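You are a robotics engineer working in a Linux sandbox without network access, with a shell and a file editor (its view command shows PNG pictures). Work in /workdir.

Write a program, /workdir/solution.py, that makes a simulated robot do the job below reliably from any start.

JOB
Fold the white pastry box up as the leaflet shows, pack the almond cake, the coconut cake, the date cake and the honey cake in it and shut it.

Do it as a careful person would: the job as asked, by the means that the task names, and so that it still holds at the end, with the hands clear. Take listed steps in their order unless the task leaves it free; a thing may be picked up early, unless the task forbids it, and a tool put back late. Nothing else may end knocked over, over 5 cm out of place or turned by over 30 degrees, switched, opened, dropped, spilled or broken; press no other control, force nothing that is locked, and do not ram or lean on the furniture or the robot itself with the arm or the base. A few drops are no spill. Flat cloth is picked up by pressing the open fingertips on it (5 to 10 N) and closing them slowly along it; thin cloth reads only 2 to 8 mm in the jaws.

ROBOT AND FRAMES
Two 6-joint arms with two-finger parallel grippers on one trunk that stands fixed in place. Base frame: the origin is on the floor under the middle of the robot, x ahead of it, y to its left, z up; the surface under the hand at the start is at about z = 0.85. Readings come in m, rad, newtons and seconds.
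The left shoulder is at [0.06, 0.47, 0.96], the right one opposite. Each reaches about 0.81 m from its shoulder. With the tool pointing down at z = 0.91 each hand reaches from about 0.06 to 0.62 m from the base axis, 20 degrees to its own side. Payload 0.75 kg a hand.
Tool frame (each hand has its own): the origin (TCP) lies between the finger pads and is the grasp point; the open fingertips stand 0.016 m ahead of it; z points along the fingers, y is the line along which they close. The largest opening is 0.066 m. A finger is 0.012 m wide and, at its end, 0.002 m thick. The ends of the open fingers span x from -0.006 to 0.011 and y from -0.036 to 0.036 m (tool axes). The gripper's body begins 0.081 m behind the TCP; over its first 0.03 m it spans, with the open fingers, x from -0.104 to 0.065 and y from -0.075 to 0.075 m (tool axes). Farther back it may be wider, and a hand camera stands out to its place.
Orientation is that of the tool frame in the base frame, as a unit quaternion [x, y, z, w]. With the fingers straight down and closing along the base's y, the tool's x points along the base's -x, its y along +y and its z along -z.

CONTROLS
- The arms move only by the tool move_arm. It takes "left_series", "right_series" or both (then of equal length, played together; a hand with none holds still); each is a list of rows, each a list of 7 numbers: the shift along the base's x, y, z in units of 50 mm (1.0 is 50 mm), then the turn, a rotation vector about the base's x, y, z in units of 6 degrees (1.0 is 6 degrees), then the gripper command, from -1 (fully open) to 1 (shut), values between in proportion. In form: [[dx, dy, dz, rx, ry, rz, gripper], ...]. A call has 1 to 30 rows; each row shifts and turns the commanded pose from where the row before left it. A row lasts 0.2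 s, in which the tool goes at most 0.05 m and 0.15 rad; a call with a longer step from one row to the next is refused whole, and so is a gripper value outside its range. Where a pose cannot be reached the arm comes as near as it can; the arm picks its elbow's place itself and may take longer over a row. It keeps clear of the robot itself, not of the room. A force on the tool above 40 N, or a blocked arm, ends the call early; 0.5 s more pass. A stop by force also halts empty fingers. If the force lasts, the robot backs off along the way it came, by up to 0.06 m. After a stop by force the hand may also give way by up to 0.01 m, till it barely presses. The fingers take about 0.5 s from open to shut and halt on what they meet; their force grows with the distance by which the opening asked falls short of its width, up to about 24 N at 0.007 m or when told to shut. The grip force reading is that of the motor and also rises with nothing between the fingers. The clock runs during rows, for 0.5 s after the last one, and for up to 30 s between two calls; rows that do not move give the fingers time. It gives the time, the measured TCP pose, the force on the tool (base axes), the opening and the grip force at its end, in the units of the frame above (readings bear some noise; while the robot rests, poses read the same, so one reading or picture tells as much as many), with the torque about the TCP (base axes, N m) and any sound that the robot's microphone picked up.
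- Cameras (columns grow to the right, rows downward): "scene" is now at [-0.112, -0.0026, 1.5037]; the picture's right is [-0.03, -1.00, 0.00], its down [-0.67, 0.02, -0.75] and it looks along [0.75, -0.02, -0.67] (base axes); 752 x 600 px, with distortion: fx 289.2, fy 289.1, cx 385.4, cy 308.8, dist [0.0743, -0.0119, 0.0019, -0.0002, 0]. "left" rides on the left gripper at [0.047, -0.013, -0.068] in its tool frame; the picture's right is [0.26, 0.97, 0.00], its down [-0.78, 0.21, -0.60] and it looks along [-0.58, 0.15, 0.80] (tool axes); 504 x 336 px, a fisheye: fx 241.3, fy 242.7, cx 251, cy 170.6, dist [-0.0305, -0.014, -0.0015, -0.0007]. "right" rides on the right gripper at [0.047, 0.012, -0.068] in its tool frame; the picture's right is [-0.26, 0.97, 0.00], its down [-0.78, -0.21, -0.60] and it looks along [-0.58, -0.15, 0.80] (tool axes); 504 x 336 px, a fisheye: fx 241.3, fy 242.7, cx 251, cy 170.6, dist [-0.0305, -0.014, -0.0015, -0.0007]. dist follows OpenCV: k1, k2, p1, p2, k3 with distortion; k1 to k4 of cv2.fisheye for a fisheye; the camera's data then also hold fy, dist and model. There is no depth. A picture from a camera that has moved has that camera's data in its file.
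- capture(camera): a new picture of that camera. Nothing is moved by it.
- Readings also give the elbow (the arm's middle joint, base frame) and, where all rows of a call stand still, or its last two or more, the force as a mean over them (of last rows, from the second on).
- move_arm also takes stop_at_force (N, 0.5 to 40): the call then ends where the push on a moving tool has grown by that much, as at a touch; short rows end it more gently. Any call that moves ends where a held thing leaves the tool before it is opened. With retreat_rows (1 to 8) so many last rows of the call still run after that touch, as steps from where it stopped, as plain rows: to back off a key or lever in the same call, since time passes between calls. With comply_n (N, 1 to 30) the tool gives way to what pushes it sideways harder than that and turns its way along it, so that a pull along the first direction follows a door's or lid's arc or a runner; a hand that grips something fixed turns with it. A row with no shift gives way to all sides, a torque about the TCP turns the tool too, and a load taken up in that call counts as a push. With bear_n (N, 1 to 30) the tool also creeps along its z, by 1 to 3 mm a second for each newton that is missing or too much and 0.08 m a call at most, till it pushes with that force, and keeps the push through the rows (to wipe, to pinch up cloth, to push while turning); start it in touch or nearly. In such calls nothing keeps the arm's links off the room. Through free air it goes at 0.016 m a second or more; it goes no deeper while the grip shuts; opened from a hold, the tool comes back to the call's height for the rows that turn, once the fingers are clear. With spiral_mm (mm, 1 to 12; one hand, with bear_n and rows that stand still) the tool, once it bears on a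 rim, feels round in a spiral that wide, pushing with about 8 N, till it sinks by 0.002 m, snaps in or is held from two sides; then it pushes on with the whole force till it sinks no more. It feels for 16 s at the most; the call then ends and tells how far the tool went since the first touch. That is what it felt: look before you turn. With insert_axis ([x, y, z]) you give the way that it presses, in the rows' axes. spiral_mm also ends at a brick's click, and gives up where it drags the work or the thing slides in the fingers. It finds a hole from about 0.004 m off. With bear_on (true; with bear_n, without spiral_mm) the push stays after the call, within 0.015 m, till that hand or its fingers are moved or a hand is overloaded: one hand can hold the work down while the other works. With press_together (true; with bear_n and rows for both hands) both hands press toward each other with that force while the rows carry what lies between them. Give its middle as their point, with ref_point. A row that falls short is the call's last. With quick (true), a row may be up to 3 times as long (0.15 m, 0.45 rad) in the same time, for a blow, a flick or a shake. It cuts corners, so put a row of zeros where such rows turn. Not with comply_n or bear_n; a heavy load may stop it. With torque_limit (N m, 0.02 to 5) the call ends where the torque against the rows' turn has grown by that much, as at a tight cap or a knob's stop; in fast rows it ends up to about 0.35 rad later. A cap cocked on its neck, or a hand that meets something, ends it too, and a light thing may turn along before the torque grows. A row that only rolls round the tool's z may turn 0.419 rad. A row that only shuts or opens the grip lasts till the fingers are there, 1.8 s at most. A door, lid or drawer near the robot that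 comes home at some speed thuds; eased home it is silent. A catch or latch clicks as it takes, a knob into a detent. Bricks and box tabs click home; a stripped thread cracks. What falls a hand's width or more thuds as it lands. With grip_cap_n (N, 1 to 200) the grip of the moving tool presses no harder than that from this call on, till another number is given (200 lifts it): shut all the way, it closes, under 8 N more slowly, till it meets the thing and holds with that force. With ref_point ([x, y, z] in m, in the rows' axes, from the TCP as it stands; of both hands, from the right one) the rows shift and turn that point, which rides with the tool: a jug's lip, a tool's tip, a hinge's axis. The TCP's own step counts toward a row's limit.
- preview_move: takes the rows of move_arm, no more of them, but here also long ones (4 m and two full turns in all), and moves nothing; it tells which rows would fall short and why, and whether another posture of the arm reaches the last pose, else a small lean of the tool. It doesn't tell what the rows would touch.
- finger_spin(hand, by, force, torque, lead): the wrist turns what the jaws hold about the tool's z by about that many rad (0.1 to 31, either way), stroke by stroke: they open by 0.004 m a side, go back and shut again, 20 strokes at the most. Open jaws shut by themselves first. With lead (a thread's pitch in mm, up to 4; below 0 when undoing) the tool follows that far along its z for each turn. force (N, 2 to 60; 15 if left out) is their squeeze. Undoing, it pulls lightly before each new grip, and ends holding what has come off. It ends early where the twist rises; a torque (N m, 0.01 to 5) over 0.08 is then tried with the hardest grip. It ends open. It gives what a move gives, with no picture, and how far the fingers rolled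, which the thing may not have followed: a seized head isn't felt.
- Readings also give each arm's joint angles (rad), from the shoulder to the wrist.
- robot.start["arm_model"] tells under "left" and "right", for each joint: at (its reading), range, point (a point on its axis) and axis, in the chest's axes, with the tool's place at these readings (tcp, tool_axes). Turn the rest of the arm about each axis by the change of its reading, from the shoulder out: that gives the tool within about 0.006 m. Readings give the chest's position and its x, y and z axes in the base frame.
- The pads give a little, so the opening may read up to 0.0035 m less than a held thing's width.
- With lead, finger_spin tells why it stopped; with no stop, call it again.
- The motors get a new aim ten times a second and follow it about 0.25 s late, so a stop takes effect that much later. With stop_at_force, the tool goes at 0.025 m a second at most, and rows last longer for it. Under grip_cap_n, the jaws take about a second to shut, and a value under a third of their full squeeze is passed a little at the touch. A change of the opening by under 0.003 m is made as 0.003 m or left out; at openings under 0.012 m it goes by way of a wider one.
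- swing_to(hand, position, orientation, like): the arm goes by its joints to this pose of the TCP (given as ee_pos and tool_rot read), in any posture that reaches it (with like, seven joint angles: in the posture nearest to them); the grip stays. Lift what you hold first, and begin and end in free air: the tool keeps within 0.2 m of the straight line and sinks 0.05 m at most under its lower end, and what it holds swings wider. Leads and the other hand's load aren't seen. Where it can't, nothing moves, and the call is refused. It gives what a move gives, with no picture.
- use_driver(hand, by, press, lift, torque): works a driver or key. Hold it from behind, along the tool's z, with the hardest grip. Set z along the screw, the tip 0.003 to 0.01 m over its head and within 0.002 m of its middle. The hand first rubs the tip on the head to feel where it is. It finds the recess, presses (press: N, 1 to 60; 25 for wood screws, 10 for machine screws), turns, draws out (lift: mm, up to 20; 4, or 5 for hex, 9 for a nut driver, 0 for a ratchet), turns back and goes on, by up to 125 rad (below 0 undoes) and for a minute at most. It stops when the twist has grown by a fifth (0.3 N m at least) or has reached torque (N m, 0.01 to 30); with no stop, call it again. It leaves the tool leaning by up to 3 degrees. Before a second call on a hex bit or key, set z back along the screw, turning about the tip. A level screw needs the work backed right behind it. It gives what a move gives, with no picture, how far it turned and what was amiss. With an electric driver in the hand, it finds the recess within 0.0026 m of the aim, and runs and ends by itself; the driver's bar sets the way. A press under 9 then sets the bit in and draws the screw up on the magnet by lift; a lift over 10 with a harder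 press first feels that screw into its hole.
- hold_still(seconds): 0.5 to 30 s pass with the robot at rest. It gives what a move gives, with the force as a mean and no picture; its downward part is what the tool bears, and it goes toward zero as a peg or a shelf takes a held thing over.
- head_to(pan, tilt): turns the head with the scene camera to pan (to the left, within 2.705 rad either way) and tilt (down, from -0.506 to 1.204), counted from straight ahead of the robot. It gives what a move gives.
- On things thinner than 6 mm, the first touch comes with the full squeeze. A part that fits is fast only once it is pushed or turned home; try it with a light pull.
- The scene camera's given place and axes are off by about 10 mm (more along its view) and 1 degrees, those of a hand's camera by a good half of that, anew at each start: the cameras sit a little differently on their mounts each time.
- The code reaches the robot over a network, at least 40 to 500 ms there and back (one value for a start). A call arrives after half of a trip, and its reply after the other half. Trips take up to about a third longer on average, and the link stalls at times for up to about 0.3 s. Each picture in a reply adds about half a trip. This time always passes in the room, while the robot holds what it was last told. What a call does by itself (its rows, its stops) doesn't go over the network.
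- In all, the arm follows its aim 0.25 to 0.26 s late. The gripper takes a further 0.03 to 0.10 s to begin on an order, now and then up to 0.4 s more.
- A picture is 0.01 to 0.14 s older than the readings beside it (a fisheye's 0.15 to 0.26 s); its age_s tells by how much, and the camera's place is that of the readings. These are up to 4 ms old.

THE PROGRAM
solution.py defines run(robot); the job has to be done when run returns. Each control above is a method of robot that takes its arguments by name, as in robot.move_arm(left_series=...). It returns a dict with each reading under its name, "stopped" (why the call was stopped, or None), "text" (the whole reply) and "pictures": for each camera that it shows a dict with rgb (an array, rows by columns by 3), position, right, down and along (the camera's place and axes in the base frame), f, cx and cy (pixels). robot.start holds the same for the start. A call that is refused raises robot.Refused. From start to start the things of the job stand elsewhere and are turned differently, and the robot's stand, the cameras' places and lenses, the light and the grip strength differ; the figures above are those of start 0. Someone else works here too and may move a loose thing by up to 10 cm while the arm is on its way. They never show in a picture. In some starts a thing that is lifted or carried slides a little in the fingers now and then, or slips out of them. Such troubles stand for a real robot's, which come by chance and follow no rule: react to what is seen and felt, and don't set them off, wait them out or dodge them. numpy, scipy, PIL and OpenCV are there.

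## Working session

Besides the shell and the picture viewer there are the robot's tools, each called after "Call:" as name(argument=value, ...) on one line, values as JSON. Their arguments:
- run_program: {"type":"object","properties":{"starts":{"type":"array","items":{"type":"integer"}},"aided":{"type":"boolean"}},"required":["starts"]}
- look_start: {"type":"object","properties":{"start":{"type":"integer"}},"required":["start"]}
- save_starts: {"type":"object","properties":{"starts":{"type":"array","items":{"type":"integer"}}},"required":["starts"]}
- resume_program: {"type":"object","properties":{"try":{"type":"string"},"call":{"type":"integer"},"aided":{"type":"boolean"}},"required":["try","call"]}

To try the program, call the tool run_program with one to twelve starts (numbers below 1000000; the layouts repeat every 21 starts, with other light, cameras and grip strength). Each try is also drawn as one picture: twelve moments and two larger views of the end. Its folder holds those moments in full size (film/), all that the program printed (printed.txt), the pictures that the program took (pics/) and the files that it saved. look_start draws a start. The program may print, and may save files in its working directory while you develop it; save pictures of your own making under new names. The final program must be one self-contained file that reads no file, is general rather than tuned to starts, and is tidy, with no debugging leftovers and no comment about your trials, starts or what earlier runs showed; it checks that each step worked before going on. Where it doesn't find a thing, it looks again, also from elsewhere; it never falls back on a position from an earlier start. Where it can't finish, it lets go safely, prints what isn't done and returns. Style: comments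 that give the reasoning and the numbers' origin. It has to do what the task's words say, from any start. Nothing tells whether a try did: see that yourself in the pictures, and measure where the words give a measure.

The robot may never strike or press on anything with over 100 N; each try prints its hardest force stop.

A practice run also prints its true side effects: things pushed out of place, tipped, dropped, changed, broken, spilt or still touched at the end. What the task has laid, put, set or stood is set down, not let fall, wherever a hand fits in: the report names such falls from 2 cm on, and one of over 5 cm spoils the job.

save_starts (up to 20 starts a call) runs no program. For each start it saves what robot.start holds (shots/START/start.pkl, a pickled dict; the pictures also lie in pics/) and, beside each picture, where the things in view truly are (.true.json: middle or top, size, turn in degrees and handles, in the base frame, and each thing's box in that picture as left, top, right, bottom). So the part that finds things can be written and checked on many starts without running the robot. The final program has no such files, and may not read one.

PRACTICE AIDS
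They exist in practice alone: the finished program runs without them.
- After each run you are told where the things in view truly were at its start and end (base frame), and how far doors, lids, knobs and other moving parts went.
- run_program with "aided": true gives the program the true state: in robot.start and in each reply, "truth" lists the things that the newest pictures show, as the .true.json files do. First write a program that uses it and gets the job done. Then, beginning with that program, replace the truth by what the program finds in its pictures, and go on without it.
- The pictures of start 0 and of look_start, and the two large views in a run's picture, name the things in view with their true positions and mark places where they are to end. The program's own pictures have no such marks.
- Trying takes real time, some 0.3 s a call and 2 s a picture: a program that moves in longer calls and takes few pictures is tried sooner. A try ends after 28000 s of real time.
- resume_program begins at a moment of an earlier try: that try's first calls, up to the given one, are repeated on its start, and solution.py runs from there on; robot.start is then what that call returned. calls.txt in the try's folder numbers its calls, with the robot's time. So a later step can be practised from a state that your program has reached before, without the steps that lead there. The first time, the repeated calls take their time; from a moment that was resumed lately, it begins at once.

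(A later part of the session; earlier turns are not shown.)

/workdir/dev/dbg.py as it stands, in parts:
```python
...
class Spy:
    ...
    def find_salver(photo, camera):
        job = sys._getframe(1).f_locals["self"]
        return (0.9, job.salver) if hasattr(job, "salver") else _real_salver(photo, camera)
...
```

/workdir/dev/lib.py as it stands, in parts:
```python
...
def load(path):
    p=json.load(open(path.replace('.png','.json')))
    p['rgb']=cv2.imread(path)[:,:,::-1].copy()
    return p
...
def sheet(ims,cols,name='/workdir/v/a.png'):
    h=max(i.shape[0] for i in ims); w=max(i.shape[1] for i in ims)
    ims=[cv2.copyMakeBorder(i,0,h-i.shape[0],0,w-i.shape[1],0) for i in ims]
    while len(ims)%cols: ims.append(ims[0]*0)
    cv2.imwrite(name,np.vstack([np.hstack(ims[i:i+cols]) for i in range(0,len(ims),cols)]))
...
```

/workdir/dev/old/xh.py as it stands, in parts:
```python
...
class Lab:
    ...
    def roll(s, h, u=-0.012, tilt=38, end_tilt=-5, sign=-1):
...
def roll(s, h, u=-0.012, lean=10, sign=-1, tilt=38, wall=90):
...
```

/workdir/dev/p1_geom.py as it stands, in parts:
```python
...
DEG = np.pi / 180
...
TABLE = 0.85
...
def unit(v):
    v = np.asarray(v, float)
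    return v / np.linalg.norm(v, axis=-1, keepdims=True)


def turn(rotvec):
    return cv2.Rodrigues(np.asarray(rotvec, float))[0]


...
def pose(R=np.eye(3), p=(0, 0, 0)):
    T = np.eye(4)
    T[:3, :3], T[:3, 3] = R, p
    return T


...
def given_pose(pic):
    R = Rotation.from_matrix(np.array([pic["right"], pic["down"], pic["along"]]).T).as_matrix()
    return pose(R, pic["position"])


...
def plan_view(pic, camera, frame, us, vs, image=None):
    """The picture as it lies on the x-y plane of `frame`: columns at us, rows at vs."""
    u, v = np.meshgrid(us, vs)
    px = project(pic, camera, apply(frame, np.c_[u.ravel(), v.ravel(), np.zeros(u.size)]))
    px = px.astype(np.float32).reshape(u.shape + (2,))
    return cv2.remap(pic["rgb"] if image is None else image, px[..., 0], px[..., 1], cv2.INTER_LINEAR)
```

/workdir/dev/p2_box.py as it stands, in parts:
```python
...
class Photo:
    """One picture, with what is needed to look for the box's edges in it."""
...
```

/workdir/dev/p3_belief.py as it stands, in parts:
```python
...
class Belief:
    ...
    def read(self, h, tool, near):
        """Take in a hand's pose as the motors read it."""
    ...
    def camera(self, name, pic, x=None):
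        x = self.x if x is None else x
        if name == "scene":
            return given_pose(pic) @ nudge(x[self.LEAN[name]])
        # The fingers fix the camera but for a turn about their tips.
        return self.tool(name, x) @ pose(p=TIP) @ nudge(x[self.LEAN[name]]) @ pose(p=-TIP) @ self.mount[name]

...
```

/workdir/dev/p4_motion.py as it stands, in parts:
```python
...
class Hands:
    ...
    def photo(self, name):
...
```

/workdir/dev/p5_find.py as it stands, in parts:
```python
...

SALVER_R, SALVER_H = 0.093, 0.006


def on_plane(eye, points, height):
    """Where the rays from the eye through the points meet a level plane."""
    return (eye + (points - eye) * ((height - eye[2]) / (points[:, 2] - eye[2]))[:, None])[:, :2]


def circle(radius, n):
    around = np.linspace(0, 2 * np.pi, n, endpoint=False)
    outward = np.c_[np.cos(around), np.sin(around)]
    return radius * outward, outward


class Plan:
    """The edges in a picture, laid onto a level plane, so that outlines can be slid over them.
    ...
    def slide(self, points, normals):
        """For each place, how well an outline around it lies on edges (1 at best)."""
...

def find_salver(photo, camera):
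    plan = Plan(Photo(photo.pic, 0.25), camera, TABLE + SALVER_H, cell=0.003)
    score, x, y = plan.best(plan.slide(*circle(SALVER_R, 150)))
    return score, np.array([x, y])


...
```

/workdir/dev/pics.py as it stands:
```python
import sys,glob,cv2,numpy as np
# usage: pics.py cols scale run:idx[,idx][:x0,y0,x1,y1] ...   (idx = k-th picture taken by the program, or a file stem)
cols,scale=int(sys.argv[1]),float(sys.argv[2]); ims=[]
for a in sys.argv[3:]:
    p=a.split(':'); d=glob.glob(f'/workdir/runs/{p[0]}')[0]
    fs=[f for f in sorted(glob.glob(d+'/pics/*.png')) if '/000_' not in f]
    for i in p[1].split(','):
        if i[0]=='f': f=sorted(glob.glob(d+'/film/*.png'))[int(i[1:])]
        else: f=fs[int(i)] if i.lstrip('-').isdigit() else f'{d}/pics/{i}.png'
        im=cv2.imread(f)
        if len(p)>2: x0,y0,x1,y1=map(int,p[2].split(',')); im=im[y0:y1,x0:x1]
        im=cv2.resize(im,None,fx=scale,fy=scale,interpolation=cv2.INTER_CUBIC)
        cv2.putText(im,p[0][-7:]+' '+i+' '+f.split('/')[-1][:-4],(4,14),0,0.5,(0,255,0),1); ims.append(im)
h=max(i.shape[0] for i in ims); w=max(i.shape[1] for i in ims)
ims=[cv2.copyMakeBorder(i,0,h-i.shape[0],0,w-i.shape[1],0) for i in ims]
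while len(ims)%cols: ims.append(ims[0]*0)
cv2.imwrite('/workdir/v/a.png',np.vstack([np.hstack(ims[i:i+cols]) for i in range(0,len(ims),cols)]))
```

View /workdir/start0/pics/000_scene.png

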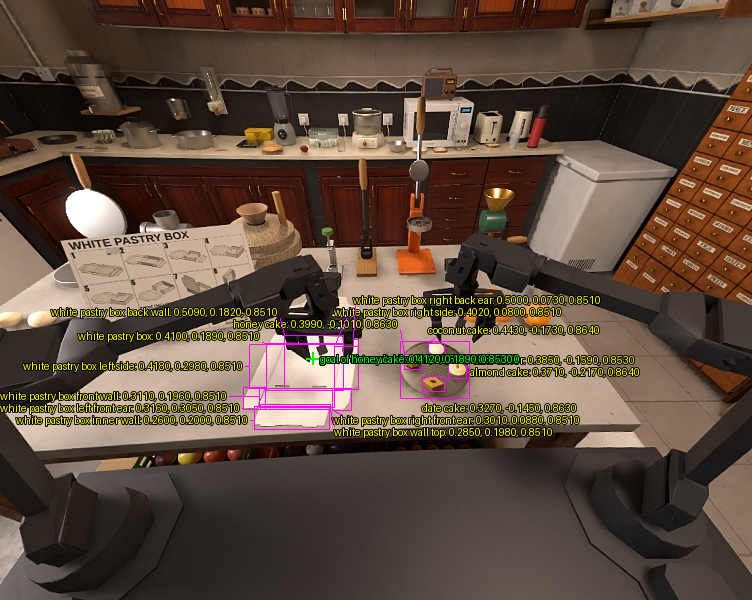

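```bash
cd /workdir && for s in 21 25 30 33 23 37; do echo "--- $s"; awk '/== roll_front/{n++} n==1' runs/044_start$s/out.txt | grep -E "roll_front:|catch_tabs|STOP" | sed 's/roll_front:13/rf/; s/catch_tabs:13/ct/; s/ op 0.0//g; s/box=[^ ]* //; s/[lr][fb]e=[0-9]* //g; s/^\[[0-9]* [0-9]*s\] //' | cut -c1-140 | head -13; done
```

```text
--- 21
rf33 R 34,-59,65 off -1,0,2 F 6,-4,0 op 68.3 L -24,33,2 off 0,-2,-2 F 1,0,23 | fr=88  
rf38 R 35,-58,29 off 0,1,-2 F 6,-3,3 op 44.7 | fr=91 in=104 to=7  
rf40 R 35,-68,21 off 0,2,3 F 3,-7,3 op 18.6 | in=132 to=30  
rf44 R 35,-68,20 off 0,2,5 F -8,5,3 op 16.6 | in=131 rs=90 to=32  
ct54 L -57,-69,65 off 1,0,0 F 3,5,-1 | to=33  
ct57 L -57,-69,51 off 1,0,1 F 2,1,23 | in=128 to=41  
ct61 R 36,-71,20 off 0,-1,0 F -1,0,-1 op 12.3 L -57,-69,51 off 1,0,1 F 3,1,25 | ba=-1 in=126 to=46  
ct61 R 36,-74,20 off 0,-4,0 F 8,-6,0 op 10.9 | in=122 to=55  
ct61 R 36,-73,18 off 0,-4,-2 F -9,4,2 op 8.8 | in=120 to=60  
ct61 R 36,-74,19 off 0,-5,-1 F 9,-8,0 op 9.8 | ba=0 fr=90 in=111 to=69  
ct64 R 57,-69,59 off 1,1,-6 F -10,5,0 op 34.5 | ba=-1 fr=88 in=70 rs=89 to=82  
ct65 L -58,-70,88 off 0,-1,-2 F -1,0,-4 | ba=0 fr=52 in=69 to=42  
--- 25
rf33 R 34,-60,62 off -1,0,0 F 9,-6,1 op 68.3 L -26,32,3 off -2,-3,-1 F -2,-3,22 | fr=91  
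rf38 R 35,-59,30 off 0,0,0 F 4,-4,3 op 43.0 | fr=90 in=104 to=9  
rf40 R 33,-67,23 off -2,2,5 F 7,-10,1 op 19.0 | fr=91 in=135 to=24  
rf44 R 34,-67,22 off -1,3,7 F 0,1,4 op 17.9 | in=134 to=25  
ct54 L -56,-71,65 off 2,-2,0 F 3,6,-1 | to=26  
ct57 L -56,-71,51 off 2,-2,1 F 0,1,25 | in=131 to=33  
ct61 R 34,-69,22 off 0,-2,0 F 3,-3,-4 op 14.1 L -57,-71,51 off 1,-2,1 F 1,0,28 | in=129 to=39  
ct61 R 34,-71,22 off 0,-3,1 F 0,-1,0 op 12.6 | ba=-1 in=125 ls=91 to=48  
ct61 R 34,-71,20 off 0,-4,-1 F -8,4,2 op 9.8 | in=122 rs=91 to=54  
ct61 R 33,-73,21 off -1,-5,-1 F 4,-4,0 op 9.8 | ba=0 fr=90 in=117 to=62  
ct64 R 55,-67,64 off 1,1,-3 F -11,6,0 op 34.5 | ba=-1 fr=88 in=72 ls=90 rs=90 to=81  
ct65 L -57,-68,89 off 1,1,-1 F 0,-1,-4 | ba=0 fr=52 in=70 to=42  
--- 30
rf33 R 33,-57,73 off -2,3,11 F 0,-3,4 op 68.2 L -25,35,2 off -1,0,-1 F 0,-1,22 | fr=91  
rf38 R 39,-57,23 off 4,2,-7 F 9,-3,3 op 44.7 | fr=88 in=111 to=11  
rf40 R 39,-66,19 off 4,3,0 F 7,-7,2 op 19.6 | fr=91 in=132 ls=90 rs=90 to=29  
rf44 R 38,-67,18 off 3,4,3 F 13,-4,3 op 17.9 | to=30  
ct54 L -55,-71,61 off 3,-2,-4 F 1,4,-1 | in=130 to=34  
ct57 L -58,-69,52 off 0,0,2 F 2,3,21 | ba=-1 in=126 to=45  
ct61 R 36,-71,17 off 0,-1,-1 F -7,3,1 op 10.0 L -58,-68,51 off 0,1,1 F 2,3,25 | in=122 to=55  
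ct61 R 36,-72,17 off 0,-3,-1 F -9,3,0 op 9.8 | ba=0 in=119 ls=91 rs=91 to=60  
ct61 R 36,-72,16 off 0,-2,-1 F -8,3,2 op 8.7 | ba=-1 fr=90 in=118 to=61  
ct61 R 36,-73,16 off -1,-3,-1 F 5,-4,0 op 9.8 | ba=0 in=113 to=67  
ct64 R 56,-69,59 off 0,1,-4 F -11,4,0 op 34.7 | ba=-1 fr=88 in=72 ls=89 rs=89 to=80  
ct65 L -60,-69,89 off -2,0,-1 F 0,0,-3 | ba=0 fr=52 in=70 ls=88 to=41  
--- 33
rf33 R 34,-60,66 off -1,0,3 F 4,-4,1 op 68.2 L -26,37,2 off -2,2,-1 F 2,5,25 | fr=90  
rf38 R 36,-58,27 off 1,1,-3 F 3,-3,4 op 44.4 | in=99 to=16  
rf40 R 39,-68,15 off 4,1,-3 F 8,-10,0 op 17.9 | in=128 rs=89 to=36  
rf44 R 38,-68,16 off 3,3,0 F -1,3,4 op 16.6 | to=37  
ct54 L -55,-71,63 off 3,-2,-2 F 4,6,-1 | fr=91 ls=90 to=39  
ct57 L -59,-68,51 off -1,1,1 F 3,0,19 | ba=-1 in=126 to=44  
ct61 R 35,-73,15 off 0,-1,0 F -1,1,1 op 12.6 L -60,-69,50 off -2,0,0 F 4,1,23 | in=124 to=48  
ct61 R 35,-75,15 off -1,-3,-1 F 6,-6,1 op 11.0 | in=121 rs=90 to=57  
ct61 R 34,-75,14 off -1,-3,-1 F -6,3,2 op 8.9 | fr=90 in=119 to=60  
ct61 R 34,-76,14 off -1,-4,-2 F 6,-6,0 op 9.9 | ba=0 in=111 to=69  
ct64 R 57,-70,56 off 1,2,-5 F -8,4,0 op 34.8 | ba=-1 fr=89 in=104 to=71  
ct65 L -61,-68,87 off -3,1,-3 F 0,0,-5 | ba=0 fr=52 in=74 ls=89 rs=89 to=37  
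--- 23
rf33 R 34,-61,64 off -1,-2,2 F 3,-6,2 op 68.2 L -25,35,1 off -1,0,-2 F 2,3,22 | fr=91 in=55  
rf38 R 36,-59,27 off 1,0,-3 F 4,-5,4 op 43.7 | fr=86 in=104 to=17  
rf40 R 38,-67,18 off 3,2,0 F 7,-10,-1 op 19.4 | fr=91 in=132 rs=90 to=30  
rf44 R 37,-67,18 off 2,3,2 F -3,4,4 op 17.6 | in=131 to=31  
ct54 L -57,-71,63 off 1,-2,-2 F 4,6,-1 | in=130 to=35  
ct57 L -59,-69,50 off -1,0,0 F 1,2,20 | ba=-1 in=127 to=44  
ct61 R 36,-73,16 off 0,-3,-1 F -1,1,0 op 10.9 L -59,-70,50 off -1,-1,0 F 1,2,24 | in=123 to=53  
ct61 R 36,-75,16 off 0,-5,-1 F 8,-7,1 op 10.0 | in=120 ls=91 to=60  
ct61 R 35,-74,16 off -1,-4,-1 F -5,3,3 op 8.9 | fr=90 in=119 to=61  
ct61 R 35,-75,15 off -1,-5,-2 F 8,-7,0 op 10.2 | ba=0 in=110 to=71  
ct64 R 56,-69,59 off 1,2,-3 F -6,6,-1 op 35.0 | ba=-1 fr=89 in=98 to=81 click, click 
ct65 L -58,-69,88 off 0,0,-2 F 0,-1,-4 | ba=0  
--- 37
rf33 R 29,-60,79 off -6,0,17 F 4,-5,7 op 67.6 L -28,36,2 off -4,1,-2 F 0,0,22 | fr=91 to=10  
rf38 R 39,-60,21 off 4,-1,-9 F 5,-3,4 op 44.5 | in=106 to=17  
rf40 R 41,-69,11 off 6,0,-7 F 4,-8,1 op 17.4 | in=127 rs=89 to=39  
rf44 R 41,-69,12 off 6,1,-4 F 11,-4,0 op 14.9 | to=42  
ct54 L -58,-69,64 off 0,0,-1 F 2,5,-1 | in=125 to=46  
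ct57 L -58,-68,52 off 0,1,2 F 0,3,23 | in=120 to=60  
ct61 R 36,-77,11 off 0,0,0 F -5,2,1 op 8.9 L -58,-68,52 off 0,1,2 F 0,1,29 | fr=90 in=118 to=61  
ct61 R 36,-79,10 off 0,-2,-1 F 8,-5,0 op 9.9 | in=113 to=67  
ct61 R 35,-78,10 off 0,-1,-1 F -9,5,2 op 9.2 | ba=-1 in=110 to=70  
ct61 R 36,-79,9 off 0,-2,-2 F 7,-5,0 op 9.9 | ba=0 in=101 to=80  
ct64 R 58,-77,51 off 2,0,-4 F -7,2,-1 op 34.8 | ba=-1 in=96 to=85 click, click 
ct65 L -57,-70,88 off 1,-1,-2 F -1,0,-3 | ba=0 fr=89 in=94  
```

```bash
cd /workdir && python3 dev/pics.py 2 1.4 044_start32:000_scene:250,230,700,480 044_start32:006_right,009_right 044_start32:007_scene:250,230,700,480; cat dev/lib.py; head -12 runs/044_start32/out.txt | cut -c1-200
```

```text
import glob,json,pickle
for f in sorted(glob.glob('/workdir/dev/p[0-9]*_*.py')):
    exec(compile(open(f).read(),f,'exec'))
np.set_printoptions(precision=2,suppress=True,linewidth=200)
def load(path):
    p=json.load(open(path.replace('.png','.json')))
    p['rgb']=cv2.imread(path)[:,:,::-1].copy()
    return p
def draw(pic,camera,angles,scale=2,match=None):
    ph=Photo(pic); idx,px,n,J=ph.marks(camera,angles)
    im=cv2.resize(pic['rgb'][:,:,::-1],None,fx=scale,fy=scale,interpolation=cv2.INTER_CUBIC)
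    for i,p in zip(idx,px): cv2.circle(im,tuple(int(round(v)) for v in (p+0.5)*scale-0.5),1,(0,0,255) if MARK_KIND[i]==CUT else (255,0,0),-1)
    return im
def sheet(ims,cols,name='/workdir/v/a.png'):
    h=max(i.shape[0] for i in ims); w=max(i.shape[1] for i in ims)
    ims=[cv2.copyMakeBorder(i,0,h-i.shape[0],0,w-i.shape[1],0) for i in ims]
    while len(ims)%cols: ims.append(ims[0]*0)
    cv2.imwrite(name,np.vstack([np.hstack(ims[i:i+cols]) for i in range(0,len(ims),cols)]))
def true_box(things):
    t={th['name']:th for th in things}; b=t['white pastry box']
    return pose(turn(Z*b['yaw']*DEG),[b['centre'][0],b['centre'][1],TABLE])
  (0) see scene 0.86 0.2s box 363,270,-94
[1 4s] survey:992 L -8,-42,109 off -1,-1,-1 F 3,4,0 op 68.2 R 275,-50,116 off 0,1,-4 F -7,3,0 op 68.2 | box=357,258,-94 alm=414,-108,864 cak=381,-58,853 coc=431,-26,864 dat=332,-91,863 hon=349,-9,863 
  (2) see left 0.81 0.2s err 7,5,0
  (3) see right 0.80 0.2s err 7,7,0
[4 7s] see_salver:1013 R 318,7,76 off 0,-1,1 F 0,0,2 op 0.0 |   
[7 9s] see_salver:1013 R 319,7,74 off 1,-1,-1 F 2,-2,1 op 0.0 |   
[10 10s] see_salver:1013 R 319,8,74 off 1,0,-1 F -1,0,1 op 0.0 |   
TROUBLE the salver is not to be seen
```

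View /workdir/v/a.png

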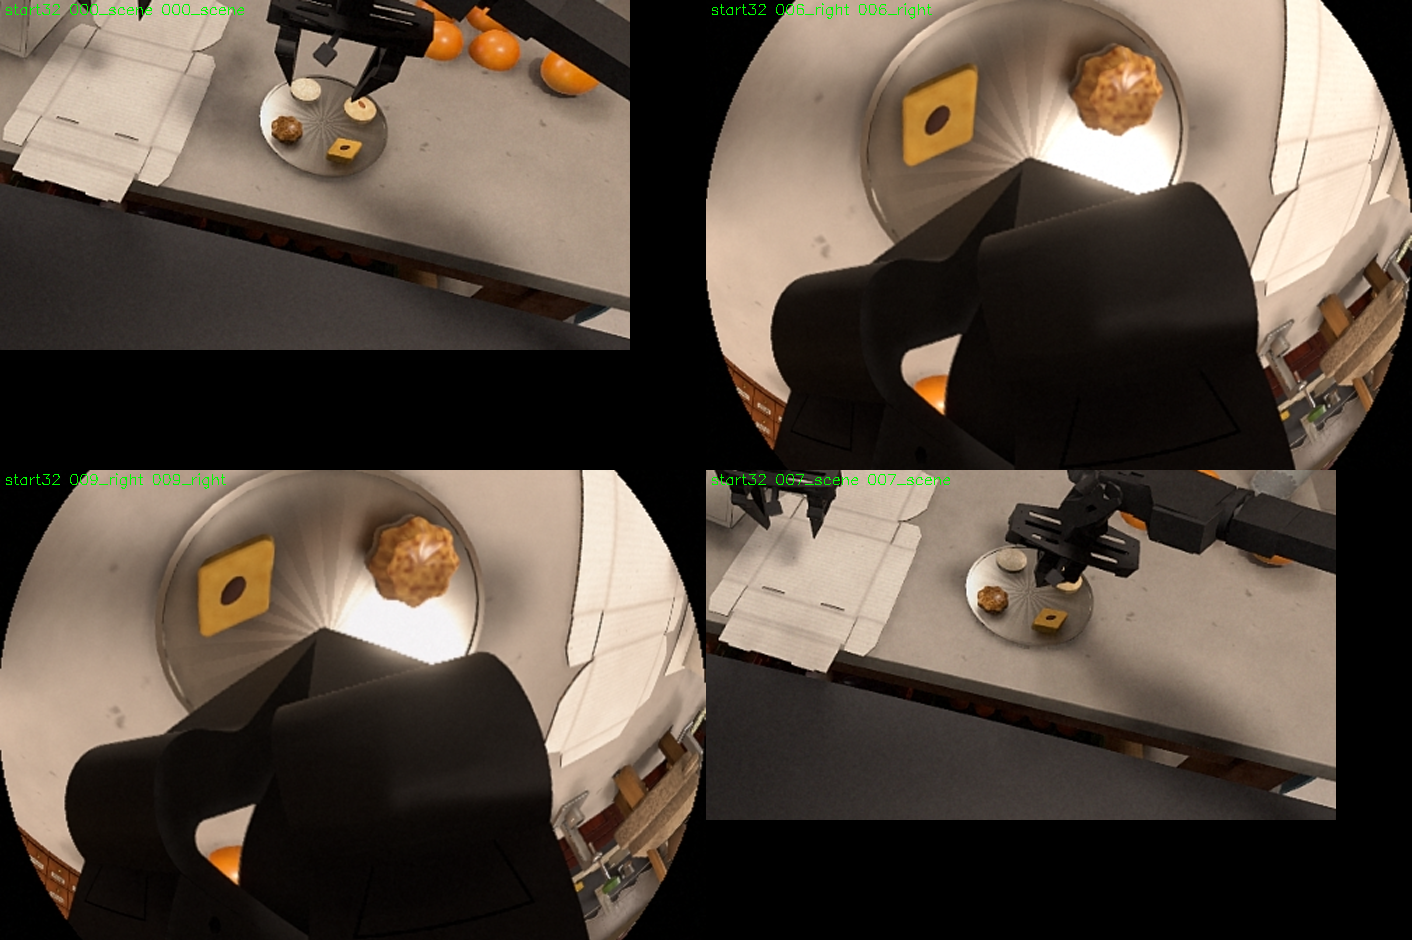

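```bash
cd /workdir && python3 dev/pics.py 3 1.0 044_start32:000_right,003_right 044_start21:000_right 044_start23:000_right 044_start30:000_right 044_start37:000_right; sed -n '/^class Photo/,/def marks/p' dev/p2_box.py; sed -n '/^def plan_view/,/^$/p' dev/p1_geom.py dev/p2_box.py; cat dev/p3_belief.py
```

```text
class Photo:
    """One picture, with what is needed to look for the box's edges in it."""

    def __init__(self, pic, black=0.36):
        self.pic = pic
        self.grey = pic["rgb"].astype(np.float32).mean(2)
        # The robot is black and a fisheye's corners are too: no card is to be found there.
        dark = cv2.GaussianBlur(self.grey, (0, 0), 1.2) < black * np.percentile(self.grey, 92)
        dark = cv2.morphologyEx(dark.astype(np.uint8), cv2.MORPH_OPEN, np.ones((5, 5), np.uint8))
        dark[[0, -1]] = dark[:, [0, -1]] = 1
        self.blind = cv2.dilate(dark, np.ones((7, 7), np.uint8)).astype(np.float32)

    def sample(self, image, px):
        px = px.astype(np.float32)
        return cv2.remap(image, px[..., 0], px[..., 1], cv2.INTER_LINEAR, borderMode=cv2.BORDER_REPLICATE)

    def marks(self, camera, angles):
def plan_view(pic, camera, frame, us, vs, image=None):
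    """The picture as it lies on the x-y plane of `frame`: columns at us, rows at vs."""
    u, v = np.meshgrid(us, vs)
    px = project(pic, camera, apply(frame, np.c_[u.ravel(), v.ravel(), np.zeros(u.size)]))
    px = px.astype(np.float32).reshape(u.shape + (2,))
    return cv2.remap(pic["rgb"] if image is None else image, px[..., 0], px[..., 1], cv2.INTER_LINEAR)



# ---------------------------------------------------------------- what is known, and how well

TIP = np.array([0.004, 0.0, 0.016])    # the middle between the fingertips, in tool axes
SEEN = 0.4                             # a right fit lays 0.5 to 0.9 of the marks on edges
JAW = 1.035                            # the fingertips' true gap for each metre of the reading


def finger_marks(opening):
    """Points and directions on the three edges that outline each finger for its hand camera."""
    half = opening / JAW / 2
    edges = [((0.0086, half + 0.0019, 0.016), (0.206, 0.422, -1), np.linspace(0.003, 0.028, 12)),
             ((-0.001, half - 0.0004, 0.016), (-0.355, 0.095, -1), np.linspace(0.003, 0.045, 14)),
             ((0.0086, half - 0.0004, 0.016), (-1, 0, 0), np.linspace(0.0024, 0.0072, 5))]
    marks = [(TIP + JAW * ((np.array(p) + t * np.array(d)) * (1, s, 1) - TIP), unit(d) * (1, s, 1),
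              (0.006, s * (half + 0.003), -0.004))
             for s in (1, -1) for p, d, ts in edges for t in ts]
    return map(np.array, zip(*marks))


def fit_mount(photo, mount, opening, rng):
    """Shift the camera on its hand till the black fingers lie where the picture shows them."""
    points, directions, cores = finger_marks(opening)
    pic, shift, sd = photo.pic, np.zeros(3), 0.006
    for reach, spread in ((45, 1), (20, 0.35), (6, 0.1), (3, 0), (3, 0)):
        camera = pose(p=shift) @ mount
        px = project(pic, camera, points)
        along = unit(project(pic, camera, points + 1e-3 * directions) - px)
        normal = np.c_[-along[:, 1], along[:, 0]]
        normal *= np.sign(((px - project(pic, camera, cores)) * normal).sum(1))[:, None]
        A = np.stack([((project(pic, camera, points - 1e-4 * e) - px) * normal).sum(1) for e in (X, Y, Z)], 1) * sd / 1e-4
        s = np.arange(-reach - 3, reach + 3.01, 0.5)
        profile = photo.sample(photo.grey, px[:, None] + s[:, None] * normal[:, None])
        rise = gaussian_filter1d(profile, 1.8, order=1, mode="nearest") * 5 * (np.roll(profile, 5, 1) < 110)
        offset, strength = peaks(rise, s)
        merit = strength**2 / (strength**2 + 400)
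        if spread:
            shift = shift + sd * search(A, offset, merit, shift / sd, spread, 15 * spread, reach, rng)
        else:
            w = merit[:, 0] / (1 + offset[:, 0] ** 2)
            shift = shift + sd * np.linalg.solve(A.T @ (w[:, None] * A) + np.eye(3), A.T @ (w * offset[:, 0]))
    return pose(p=shift) @ mount


class Belief:
    """A Kalman filter over the robot's errors and the box's state, fed with pictures of the box.

    Each arm has fixed errors of its joints' zeros, a smaller part that changes with the
    posture, and a lean of its camera. The head camera has a fixed error of its own."""

    ZERO = {"left": slice(0, 6), "right": slice(6, 12)}
    WANDER = {"left": slice(12, 18), "right": slice(18, 24)}
    LEAN = {"left": slice(24, 30), "right": slice(30, 36), "scene": slice(36, 42)}
    BOX, ANGLES = slice(42, 45), slice(45, 45 + len(FLAPS))
    WANDER_SD = np.array([0.2, 0.2, 0.25, 0.3, 0.35, 0.3]) * DEG

    def __init__(self, start):
        chest = np.array(start["chest position"])
        self.chain = {h: Chain(start["arm_model"][h], chest) for h in HANDS}
        self.given_mount = {h: inverse(read_pose(start, h)) @ given_pose(start["pictures"][h]) for h in HANDS}
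        self.mount = {}
        self.q = {h: self.chain[h].at for h in HANDS}
        self.rng = np.random.default_rng(0)
        self.x = np.zeros(45 + len(FLAPS))
        zero, lean = np.array([1.5, 1.2, 1.5, 2.5, 2.5, 2.5]) * DEG, [0.0008] * 3 + [0.006] * 3
        sd = np.r_[zero, zero, self.WANDER_SD, self.WANDER_SD, lean, lean, 0.007, 0.007, 0.012, [DEG] * 3,
                   0.02, 0.02, 0.08, np.full(len(FLAPS), 0.2 * DEG)]
        self.P = np.diag(sd**2)

    def read(self, h, tool, near):
        """Take in a hand's pose as the motors read it."""
        q = self.chain[h].solve(tool, near)[0]
        # What changes with the posture is forgotten over about 0.6 rad of travel.
        keep = np.ones(len(self.x))
        keep[self.WANDER[h]] = np.exp(-np.linalg.norm((q - self.q[h]) * (1, 1, 1, 0.6, 0.6, 0.3)) / 0.6)
        self.x *= keep
        self.P *= np.outer(keep, keep)
        self.P[self.WANDER[h], self.WANDER[h]] += np.diag((1 - keep[self.WANDER[h]] ** 2) * self.WANDER_SD**2)
        self.q[h] = q

    def error(self, h, x=None):
        x = self.x if x is None else x
        return x[self.ZERO[h]] + x[self.WANDER[h]]

    def tool(self, h, x=None):
        return self.chain[h].forward(self.q[h] + self.error(h, x))[0]

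    def box(self, x=None):
        bx, by, yaw = (self.x if x is None else x)[self.BOX]
        return pose(turn(yaw * Z), (bx, by, TABLE))

    def angles(self):
        return self.x[self.ANGLES].copy()

    def angle(self, flap):
        return self.x[self.ANGLES][FLAPS.index(flap)]

    def camera(self, name, pic, x=None):
        x = self.x if x is None else x
        if name == "scene":
            return given_pose(pic) @ nudge(x[self.LEAN[name]])
        # The fingers fix the camera but for a turn about their tips.
        return self.tool(name, x) @ pose(p=TIP) @ nudge(x[self.LEAN[name]]) @ pose(p=-TIP) @ self.mount[name]

    def assume(self, where, value, sd):
        """Replace some of the state by a new value that owes nothing to the rest."""
        self.x[where] = value
        self.P[where, :] = self.P[:, where] = 0
        index = np.arange(len(self.x))[where]
        self.P[index, index] = np.square(sd)

    def assume_angles(self, angles):
        """`angles` gives degrees and their doubt for some flaps."""
        for flap, (degrees, sd) in angles.items():
            self.assume(self.ANGLES.start + FLAPS.index(flap), degrees * DEG, sd * DEG)

    def doubt(self, shift, yaw, bend):
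        """Work on the box may have shifted it (m), turned it and bent its raised flaps (degrees)."""
        self.P[self.BOX, self.BOX] += np.diag([shift, shift, yaw * DEG]) ** 2
        self.P[self.ANGLES, self.ANGLES] += np.diag(bend * DEG * (np.abs(self.angles()) > 3 * DEG)) ** 2

    def see(self, name, photo, guesses=({},)):
        """Take in one picture under the guess about the flaps that fits it best.
        Gives the share of the marks in sight that met an edge; under SEEN nothing is changed."""
        before, fits = (self.x, self.P), []
        doubtful = [k for k, panel in enumerate(NAMES) if any(panel in guess for guess in guesses)]
        for guess in guesses:
            self.x, self.P = before[0].copy(), before[1].copy()
            self.assume_angles(guess)
            index, match = self.update(name, photo)
            # A mark with no edge under it speaks against a guess.
            fits.append(((match - 0.3).sum(), match.mean(), self.x, self.P))
            own = match[np.isin(MARK_PANEL[index], doubtful)]
            if len(own) > 15 and own.mean() > 0.6:
                break
        _, share, *after = max(fits, key=lambda fit: fit[0])
        self.x, self.P = after if share >= SEEN else before
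        return share

    def update(self, name, photo):
        """Fit the model to the picture and filter the result in. Gives the marks and their matches."""
        def relative(x):
            return inverse(self.box(x)) @ self.camera(name, photo.pic, x)

        def change(x):
            D = seen_from @ inverse(relative(x))
            return np.r_[D[:3, 3], rotvec(D[:3, :3]), x[self.ANGLES] - self.x[self.ANGLES]]

        seen_from = relative(self.x)
        H = np.zeros((6 + len(FLAPS), len(self.x)))
        H[6:, self.ANGLES] = np.eye(len(FLAPS))
        parts = [self.LEAN[name], self.BOX] + ([] if name == "scene" else [self.ZERO[name], self.WANDER[name]])
        for i in np.r_[tuple(parts)]:
            H[:, i] = change(self.x + 1e-5 * np.eye(len(self.x))[i]) / 1e-5
        S = H @ self.P @ H.T + np.diag(np.r_[[0.0004] * 3, [0.003] * 3, np.zeros(len(FLAPS))] ** 2)
        found = photo.fit(seen_from, self.angles(), S, self.rng)
        if found is None:
            return np.zeros(1, int), np.zeros(1)
        y, information, index, match = found
        K = self.P @ H.T @ np.linalg.inv(S)
        target = y
        for _ in range(3):
            x = self.x + K @ target
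            target = y + H @ (x - self.x) - change(x)
        P = self.P - K @ (S - np.linalg.inv(np.linalg.inv(S) + information)) @ K.T
        self.x, self.P = x, (P + P.T) / 2
        return index, match


def read_pose(reply, h):
    return pose(Rotation.from_quat(reply[h + "_tool_rot"]).as_matrix(), reply[h + "_ee_pos"])
```

View /workdir/v/a.png

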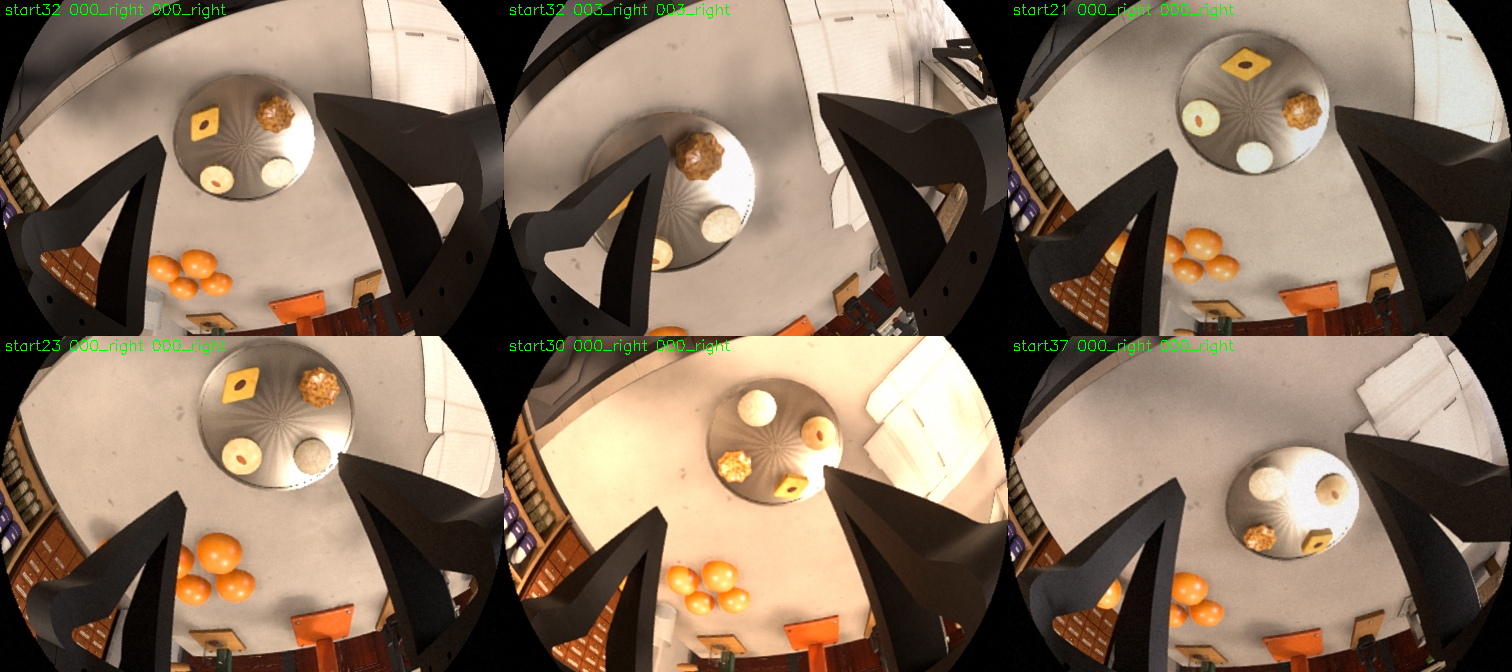

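```bash
cd /workdir && ls -d runs/04[23]*; grep -i -E "gripped|down|packed" runs/043_start63/out.txt | cut -c1-260 | head -12; python3 - <<'E'
import json
t=json.load(open('/workdir/shots/0/pics/000_right.true.json'))
t=t if isinstance(t,list) else t.get('things',t)
for x in t:
    if 'cake' in x['name']: print(x)
E
cat > /tmp/plan.py <<'E'
exec(open('/workdir/dev/lib.py').read())
ims=[]
for n in (0,2,9,16,11,4):
    pic=load(f'/workdir/shots/{n}/pics/000_right.png'); cam=given_pose(pic)
    s,c=find_salver(Photo(pic),cam)
    xs=np.arange(-.1,.1,.0005)
    ims.append(plan_view(pic,cam,pose(p=(c[0],c[1],0.870)),xs,xs)[:,:,::-1])
sheet(ims,3)
E
python3 /tmp/plan.py
```

```text
runs/042_start63
runs/043_start63
[146 t=338] gripped date tip 245.1,1.8,6.4 off 1.2,-2.6,-3.6 F 2,-2,1 op 35.3 gf 1.5 box 323,99,-90 fw=89 iw=89 lbe=91 llw=89 ls=91 rbe=91 rlw=92 rs=92 wt=90 
[148 t=344] down tip -47.2,-23.7,9.6 off -2.2,-3.7,0.8 F -1,-1,1 op 31.8 gf 4.0 box 323,99,-90 bw=27 fw=89 iw=89 lbe=91 llw=89 ls=91 lid=21 rbe=91 rs=92 wt=90 
[151 t=352] gripped honey tip 201.0,76.8,8.1 off 1.3,0.5,-1.9 F 0,-0,2 op 43.0 gf 1.9 box 323,99,-90 bw=27 lbe=91 llw=89 ls=91 lid=21 rbe=91 rlw=92 rs=92 wt=90 
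[153 t=357] down tip -18.0,21.3,10.2 off -3.0,-2.7,1.4 F -2,-0,1 op 38.5 gf 4.0 box 323,99,-90 bw=27 fw=89 iw=89 lbe=91 llw=89 ls=91 lid=21 rbe=91 rs=92 wt=90 
[156 t=365] gripped coconut tip 275.8,122.4,7.4 off 4.1,2.0,-2.6 F 1,0,2 op 45.2 gf 3.3 box 323,99,-90 iw=89 lbe=91 llw=89 ls=91 rbe=91 rlw=92 rs=92 wt=90 
[158 t=370] down tip 14.9,-22.3,8.5 off -0.1,-2.3,-0.3 F -1,-0,2 op 41.4 gf 3.3 box 323,99,-90 bw=27 fw=89 iw=89 lbe=91 ls=91 lid=21 rbe=91 rlw=92 rs=92 wt=90 
[161 t=378] gripped almond tip 317.0,48.7,7.5 off 1.2,0.2,-2.5 F -0,-0,2 op 45.2 gf 6.1 box 322,98,-91 fw=89 iw=89 lbe=91 llw=89 ls=91 rbe=91 rs=92 wt=90 
[163 t=384] down tip 43.8,21.6,9.4 off -1.2,-2.4,0.6 F -1,1,2 op 40.1 gf 3.7 box 322,98,-91 bw=28 fw=89 iw=89 lbe=91 ls=91 lid=20 rbe=91 rlw=92 rs=92 wt=90 
[169 t=392] packed box 322,98,-91 bw=28 fw=89 iw=89 lbe=91 llw=89 ls=91 rbe=91 rlw=92 rs=92 wt=90 
{'name': 'almond cake', 'centre': [0.371, -0.217, 0.864], 'size': [0.046, 0.046, 0.02], 'yaw': -14.0, 'tilt': 0, 'foot_top_z': [0.854, 0.873], 'box': [219, 96, 259, 135]}
{'name': 'coconut cake', 'centre': [0.443, -0.173, 0.864], 'size': [0.046, 0.046, 0.02], 'yaw': -104.0, 'tilt': 0, 'foot_top_z': [0.854, 0.873], 'box': [272, 140, 308, 173]}
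{'name': 'date cake', 'centre': [0.327, -0.145, 0.863], 'size': [0.053, 0.036, 0.018], 'yaw': -104.0, 'tilt': 0, 'foot_top_z': [0.854, 0.872], 'box': [266, 47, 318, 84]}
{'name': 'honey cake', 'centre': [0.399, -0.101, 0.863], 'size': [0.044, 0.044, 0.019], 'yaw': -14.0, 'tilt': 0, 'foot_top_z': [0.854, 0.873], 'box': [318, 94, 355, 134]}
{'name': 'cake salver', 'centre': [0.385, -0.159, 0.853], 'size': [0.186, 0.186, 0.007], 'yaw': -59.0, 'tilt': 0, 'foot_top_z': [0.85, 0.857], 'box': [211, 34, 367, 176]}
```

View /workdir/v/a.png

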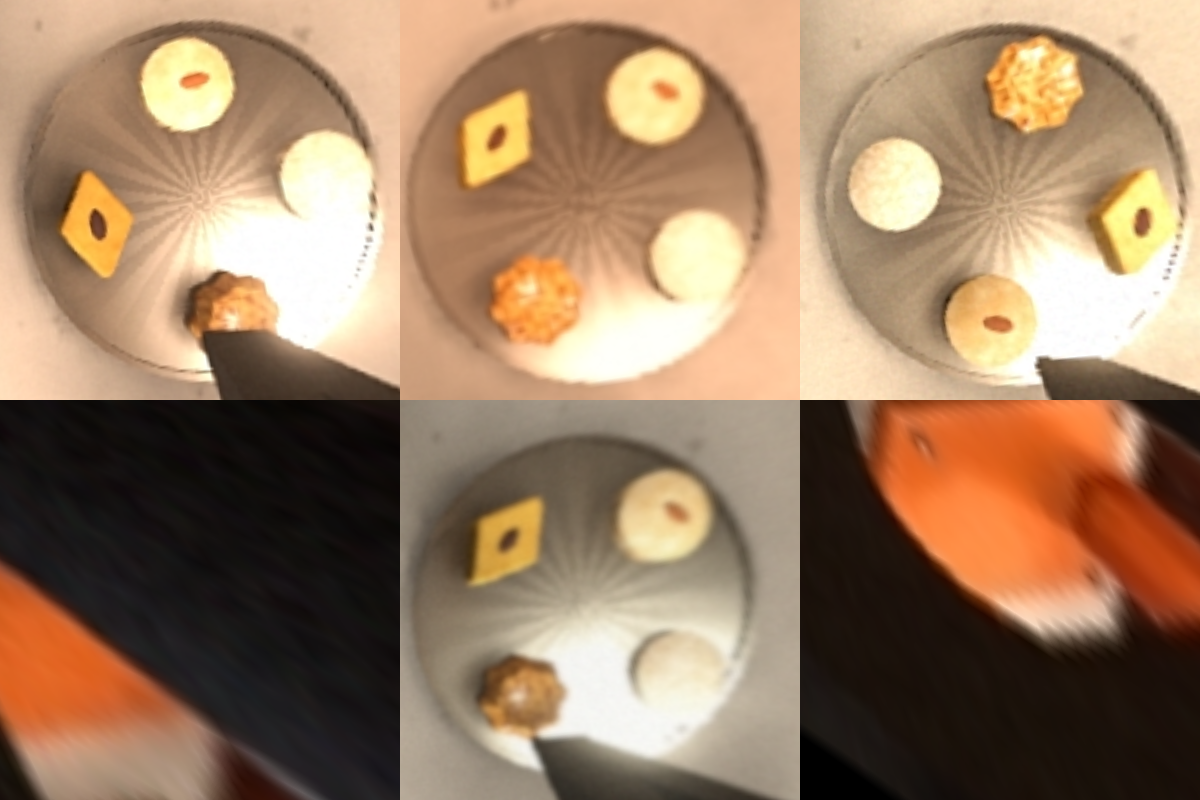

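```bash
cd /workdir && python3 - <<'E'
import re
p='dev/p5_find.py'; s=open(p).read()
s=s.replace('''def find_salver(photo, camera):
    plan = Plan(Photo(photo.pic, 0.25), camera, TABLE + SALVER_H, cell=0.003)
    score, x, y = plan.best(plan.slide(*circle(SALVER_R, 150)))
    return score, np.array([x, y])
''','''def find_salver(photo, camera, near=(0.45, 0.03), half=(0.42, 0.62)):
    plan = Plan(Photo(photo.pic, 0.25), camera, TABLE + SALVER_H, near, half, 0.003)
    score, x, y = plan.best(plan.slide(*circle(SALVER_R, 150)))
    return score, np.array([x, y])


class Cake:
    """A cake as one picture shows it. `yaw` is that of the date cake's long axis, else None."""

    def __init__(self, score, place, yaw):
        self.score, self.place, self.yaw = score, place, yaw
        self.width = 0.046 if yaw is None else 0.036

    def outline(self):
        if self.yaw is None:
            return circle(0.022, 48)
        corners = np.array([(0.027, 0), (0, 0.018), (-0.027, 0), (0, -0.018)]) @ turn(self.yaw * Z)[:2, :2].T
        sides = np.roll(corners, -1, 0) - corners
        return (np.vstack([corners + t * sides for t in np.linspace(0.1, 0.9, 12)]),
                np.tile(unit(sides)[:, ::-1] * (1, -1), (12, 1)))

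    def best(self, plan, eye, allowed):
        """The cake of this shape that fits best. Its outline is its top's on the side away from the
        eye, and its foot's on the side toward it."""
        points, normals = self.outline()
        far = normals @ (self.place - eye[:2]) > 0
        seen = on_plane(eye, np.c_[self.place + points, TABLE + np.where(far, CAKE_TOP, 0.008)], TABLE + CAKE_TOP)
        score, *place = plan.best(plan.slide(seen - self.place, normals) * allowed)
        return Cake(score, np.array(place), self.yaw)


def find_cakes(photo, camera, near, radius):
    """The four likeliest cakes within `radius` of a place, best first: one rhombus, three round ones."""
    plan = Plan(Photo(photo.pic, 0.2), camera, TABLE + CAKE_TOP, near, (radius + 0.04,) * 2, 0.002)
    eye, places = camera[:3, 3], np.dstack(np.meshgrid(plan.xs, plan.ys))
    free, cakes, yaws = np.linalg.norm(places - near, axis=2) < radius, [], [None] * 3 + list(np.arange(0, 180, 6) * DEG)
    for _ in range(4):
        cake = max((Cake(0, near, yaw).best(plan, eye, free) for yaw in set(yaws)), key=lambda c: c.score)
        distance = np.linalg.norm(places - cake.place, axis=2)
        cakes.append(cake.best(plan, eye, distance < 0.008))    # again, in the perspective of its own place
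        free &= distance > 0.036
        yaws = yaws[1:] if cake.yaw is None else [yaw for yaw in yaws if yaw is None]
    return cakes
''')
s=s.replace("SALVER_R, SALVER_H = 0.093, 0.006\n","SALVER_R, SALVER_H = 0.093, 0.006\nCAKE_TOP = 0.02    # the cakes' shoulders, above the table\n")
open(p,'w').write(s)
E
cat > /tmp/tc.py <<'E'
exec(open('/workdir/dev/lib.py').read())
import time
ims=[]
for n in range(21):
    pic=load(f'/workdir/shots/{n}/pics/000_right.png'); cam=given_pose(pic)
    t=json.load(open(f'/workdir/shots/{n}/pics/000_right.true.json')); t=t if isinstance(t,list) else t['things']
    t={x['name']:x for x in t}
    if 'cake salver' not in t: print(n,'none'); continue
    c0=np.array(t['cake salver']['centre'][:2])
    s,c=find_salver(Photo(pic),cam,c0,(0.15,0.15))
    t0=time.time(); cs=find_cakes(Photo(pic),cam,c,0.17); dt=time.time()-t0
    out=[]
    for k in cs:
        nm,x=min(((a,x) for a,x in t.items() if a.endswith(' cake')),key=lambda v:np.linalg.norm(np.array(v[1]['centre'][:2])-c0-(k.place-c)))
        e=(k.place-c-(np.array(x['centre'][:2])-c0))*1000
        out.append(f"{nm[:3]}{'' if k.yaw is None else '<%d>'%((k.yaw/DEG-x['yaw']+90)%180-90)} {k.score:.2f} {e[0]:.0f},{e[1]:.0f}")
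    print(n,f"{s:.2f} {((c-c0)*1000).round()} {dt:.1f}s",' | '.join(out))
E
python3 /tmp/tc.py
```

```text
0 0.60 [-12.  12.] 0.7s alm 0.92 8,0 | dat<2> 0.86 6,0 | coc 0.46 4,4 | hon 0.46 0,2
1 0.72 [-6.  6.] 0.4s dat<3> 0.88 8,-2 | alm 0.73 3,-2 | hon 0.73 6,-3 | coc 0.71 1,-5
2 none
3 none
4 none
5 0.53 [ -9. -18.] 0.7s coc 0.91 6,1 | dat<-4> 0.89 7,-13 | hon 0.78 -1,-3 | alm 0.54 10,-9
6 0.74 [-15.  -3.] 0.7s coc 0.91 6,-2 | dat<3> 0.79 -1,2 | hon 0.69 4,2 | alm 0.51 -4,-3
7 0.65 [ 6. -9.] 0.4s dat<-7> 0.80 7,-2 | coc 0.72 1,-3 | alm 0.63 -1,-1 | hon 0.76 1,-2
8 0.77 [-9. 12.] 0.7s alm 0.77 -1,-4 | dat<4> 0.85 1,-3 | hon 0.75 2,0 | coc 0.45 2,-3
9 0.58 [6. 0.] 0.6s coc 0.91 5,3 | dat<4> 0.77 13,3 | hon 0.73 7,3 | alm 0.52 5,3
10 0.70 [ 0. 15.] 0.4s dat<2> 0.81 -1,6 | coc 0.88 1,-1 | hon 0.75 2,4 | alm 0.27 -5,-17
11 0.70 [ 15. -15.] 0.4s dat<3> 0.84 5,1 | alm 0.74 3,6 | hon 0.68 -10,-5 | coc 0.49 -8,6
12 0.74 [-12.  12.] 0.6s alm 0.90 8,-2 | dat<6> 0.88 6,-6 | coc 0.74 4,0 | hon 0.74 -2,-2
13 none
14 0.75 [-3. -6.] 0.4s dat<2> 0.84 -1,-3 | hon 0.71 -5,5 | alm 0.65 -5,-3 | coc 0.51 -4,1
15 0.68 [6. 9.] 1.1s alm 0.88 3,1 | coc 0.68 1,4 | hon 0.73 -6,1 | dat<4> 0.79 1,-1
16 none
17 none
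18 0.63 [-3. 24.] 0.4s dat<2> 0.82 4,-5 | hon 0.77 -1,-9 | alm 0.59 2,-1 | coc 0.33 -7,102
19 0.71 [ 3. -6.] 0.9s alm 0.93 0,-1 | coc 0.79 -3,2 | dat<1> 0.71 1,-1 | hon 0.73 -3,1
20 none
```

```bash
cd /workdir && sed -n '/packed/,$p' runs/043_start63/out.txt | sed 's/ fw=89//; s/ iw=89//; s/ lbe=91//; s/ rbe=91//; s/ ls=91//; s/ rs=92//; s/ wt=90//' | cut -c1-190; python3 dev/pics.py 2 2.0 043_start63:-1:200,250,520,470 043_start63:f11; python3 - <<'E'
import pickle,glob
for s in (23,24,25,30,37):
    L=pickle.load(open(f'/workdir/runs/044_start{s}/log.pkl','rb')); y=[]
    for n,name,kw,r in L:
        for t in r.get('truth',[]):
            if t['name']=='cake salver':
                v=(round(t['centre'][0],2),round(t['centre'][1],2),round(t['yaw']))
                if not y or y[-1]!=v: y.append(v)
    print(s,y)
E
```

```text
[169 t=392] packed box 322,98,-91 bw=28 llw=89 rlw=92 
[170 t=397] behind tip -17.0,191.2,88.0 off 3.0,0.5,-0.1 F 6,9,2 op 68.3 gf 0.0 box 324,98,-91 bw=28 llw=89 lid=20 lf=66 rlw=92 
[171 t=400] upright tip -20.7,0.3,154.0 off -0.7,1.8,-1.7 F 4,5,2 op 68.3 gf 0.0 box 323,99,-90 llw=89 lid=40 lf=66 rlw=92 
[172 t=402] lid 35 tip -20.7,-29.2,139.9 off -0.7,-0.8,-1.3 F 5,5,2 op 68.3 gf 0.1 box 323,99,-90 llw=89 lid=44 lf=66 rlw=92 
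[173 t=403] lid 48 tip -21.1,-48.0,122.8 off -1.1,-0.2,-0.4 F 5,6,1 op 68.3 gf 0.1 box 323,99,-90 llw=89 lid=51 lf=66 rlw=92 
[174 t=405] lid 60 tip -21.2,-62.0,102.8 off -1.2,-0.3,-0.4 F 5,4,1 op 68.3 gf 0.0 box 323,99,-89 llw=89 lid=62 lf=66 rlw=92 
[175 t=409] backed tip 30.0,83.6,17.6 off -0.0,-5.4,-4.4 F -7,8,-0 op 0.0 gf 22.4 box 316,101,-92 bw=91 llw=89 lid=62 lf=66 
[176 t=411] astride tip -19.6,-51.9,92.6 off 0.4,-2.4,-0.6 F 1,1,4 op 48.4 gf 1.0 box 314,101,-92 bw=91 llw=89 lid=64 lf=79 
[177 t=414] tuck in tip -23.1,-41.2,81.7 off -3.1,3.8,0.9 F 3,-1,2 op 31.8 gf 2.0 box 320,105,-97 bw=90 llw=89 lid=69 lf=121 
[178 t=416] entered tip -23.4,-45.5,59.8 off -3.4,4.4,-0.4 F 0,-2,4 op 32.4 gf 3.1 box 320,105,-97 bw=90 llw=89 lid=79 lf=121 rlw=92 
[179 t=417] astride off tip -22.6,-64.9,61.6 off -2.6,4.6,1.5 F -5,-2,2 op 68.3 gf 0.0 box 293,105,-97 bw=86 llw=89 lid=80 lf=91 rbe=89 rlw=92 
[180 t=419] pressed tip -21.1,-65.6,54.0 off -1.1,6.5,12.2 F -8,-1,28 op 67.7 gf 0.1 box 293,103,-97 bw=87 fw=91 lbe=89 llw=89 lid=87 lf=91 rbe=89 
[181 t=422] free tip -171.0,-0.1,149.2 off -1.0,-0.1,-0.8 F -0,-4,-2 op 68.3 gf 0.1 box 293,103,-97 bw=87 lbe=89 llw=89 lid=86 lf=90 rbe=89 rlw=92 
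[182 t=427] later box 293,103,-97 bw=87 lbe=89 llw=89 lid=86 lf=90 rbe=89 rlw=92 
[184 t=428]  box 293,103,-97 bw=87 lbe=89 llw=89 lid=86 lf=90 rbe=89 rlw=92 
23 [(0.42, -0.24, -14), (0.39, -0.27, -15)]
24 [(0.47, -0.09, -154), (0.47, -0.08, -154), (0.41, -0.17, -152)]
25 [(0.51, -0.03, 95), (0.54, -0.2, 111), (0.54, -0.22, 114)]
30 [(0.37, -0.16, 143), (0.37, -0.16, 144)]
37 [(0.48, -0.11, 159), (0.37, -0.17, 159)]
```

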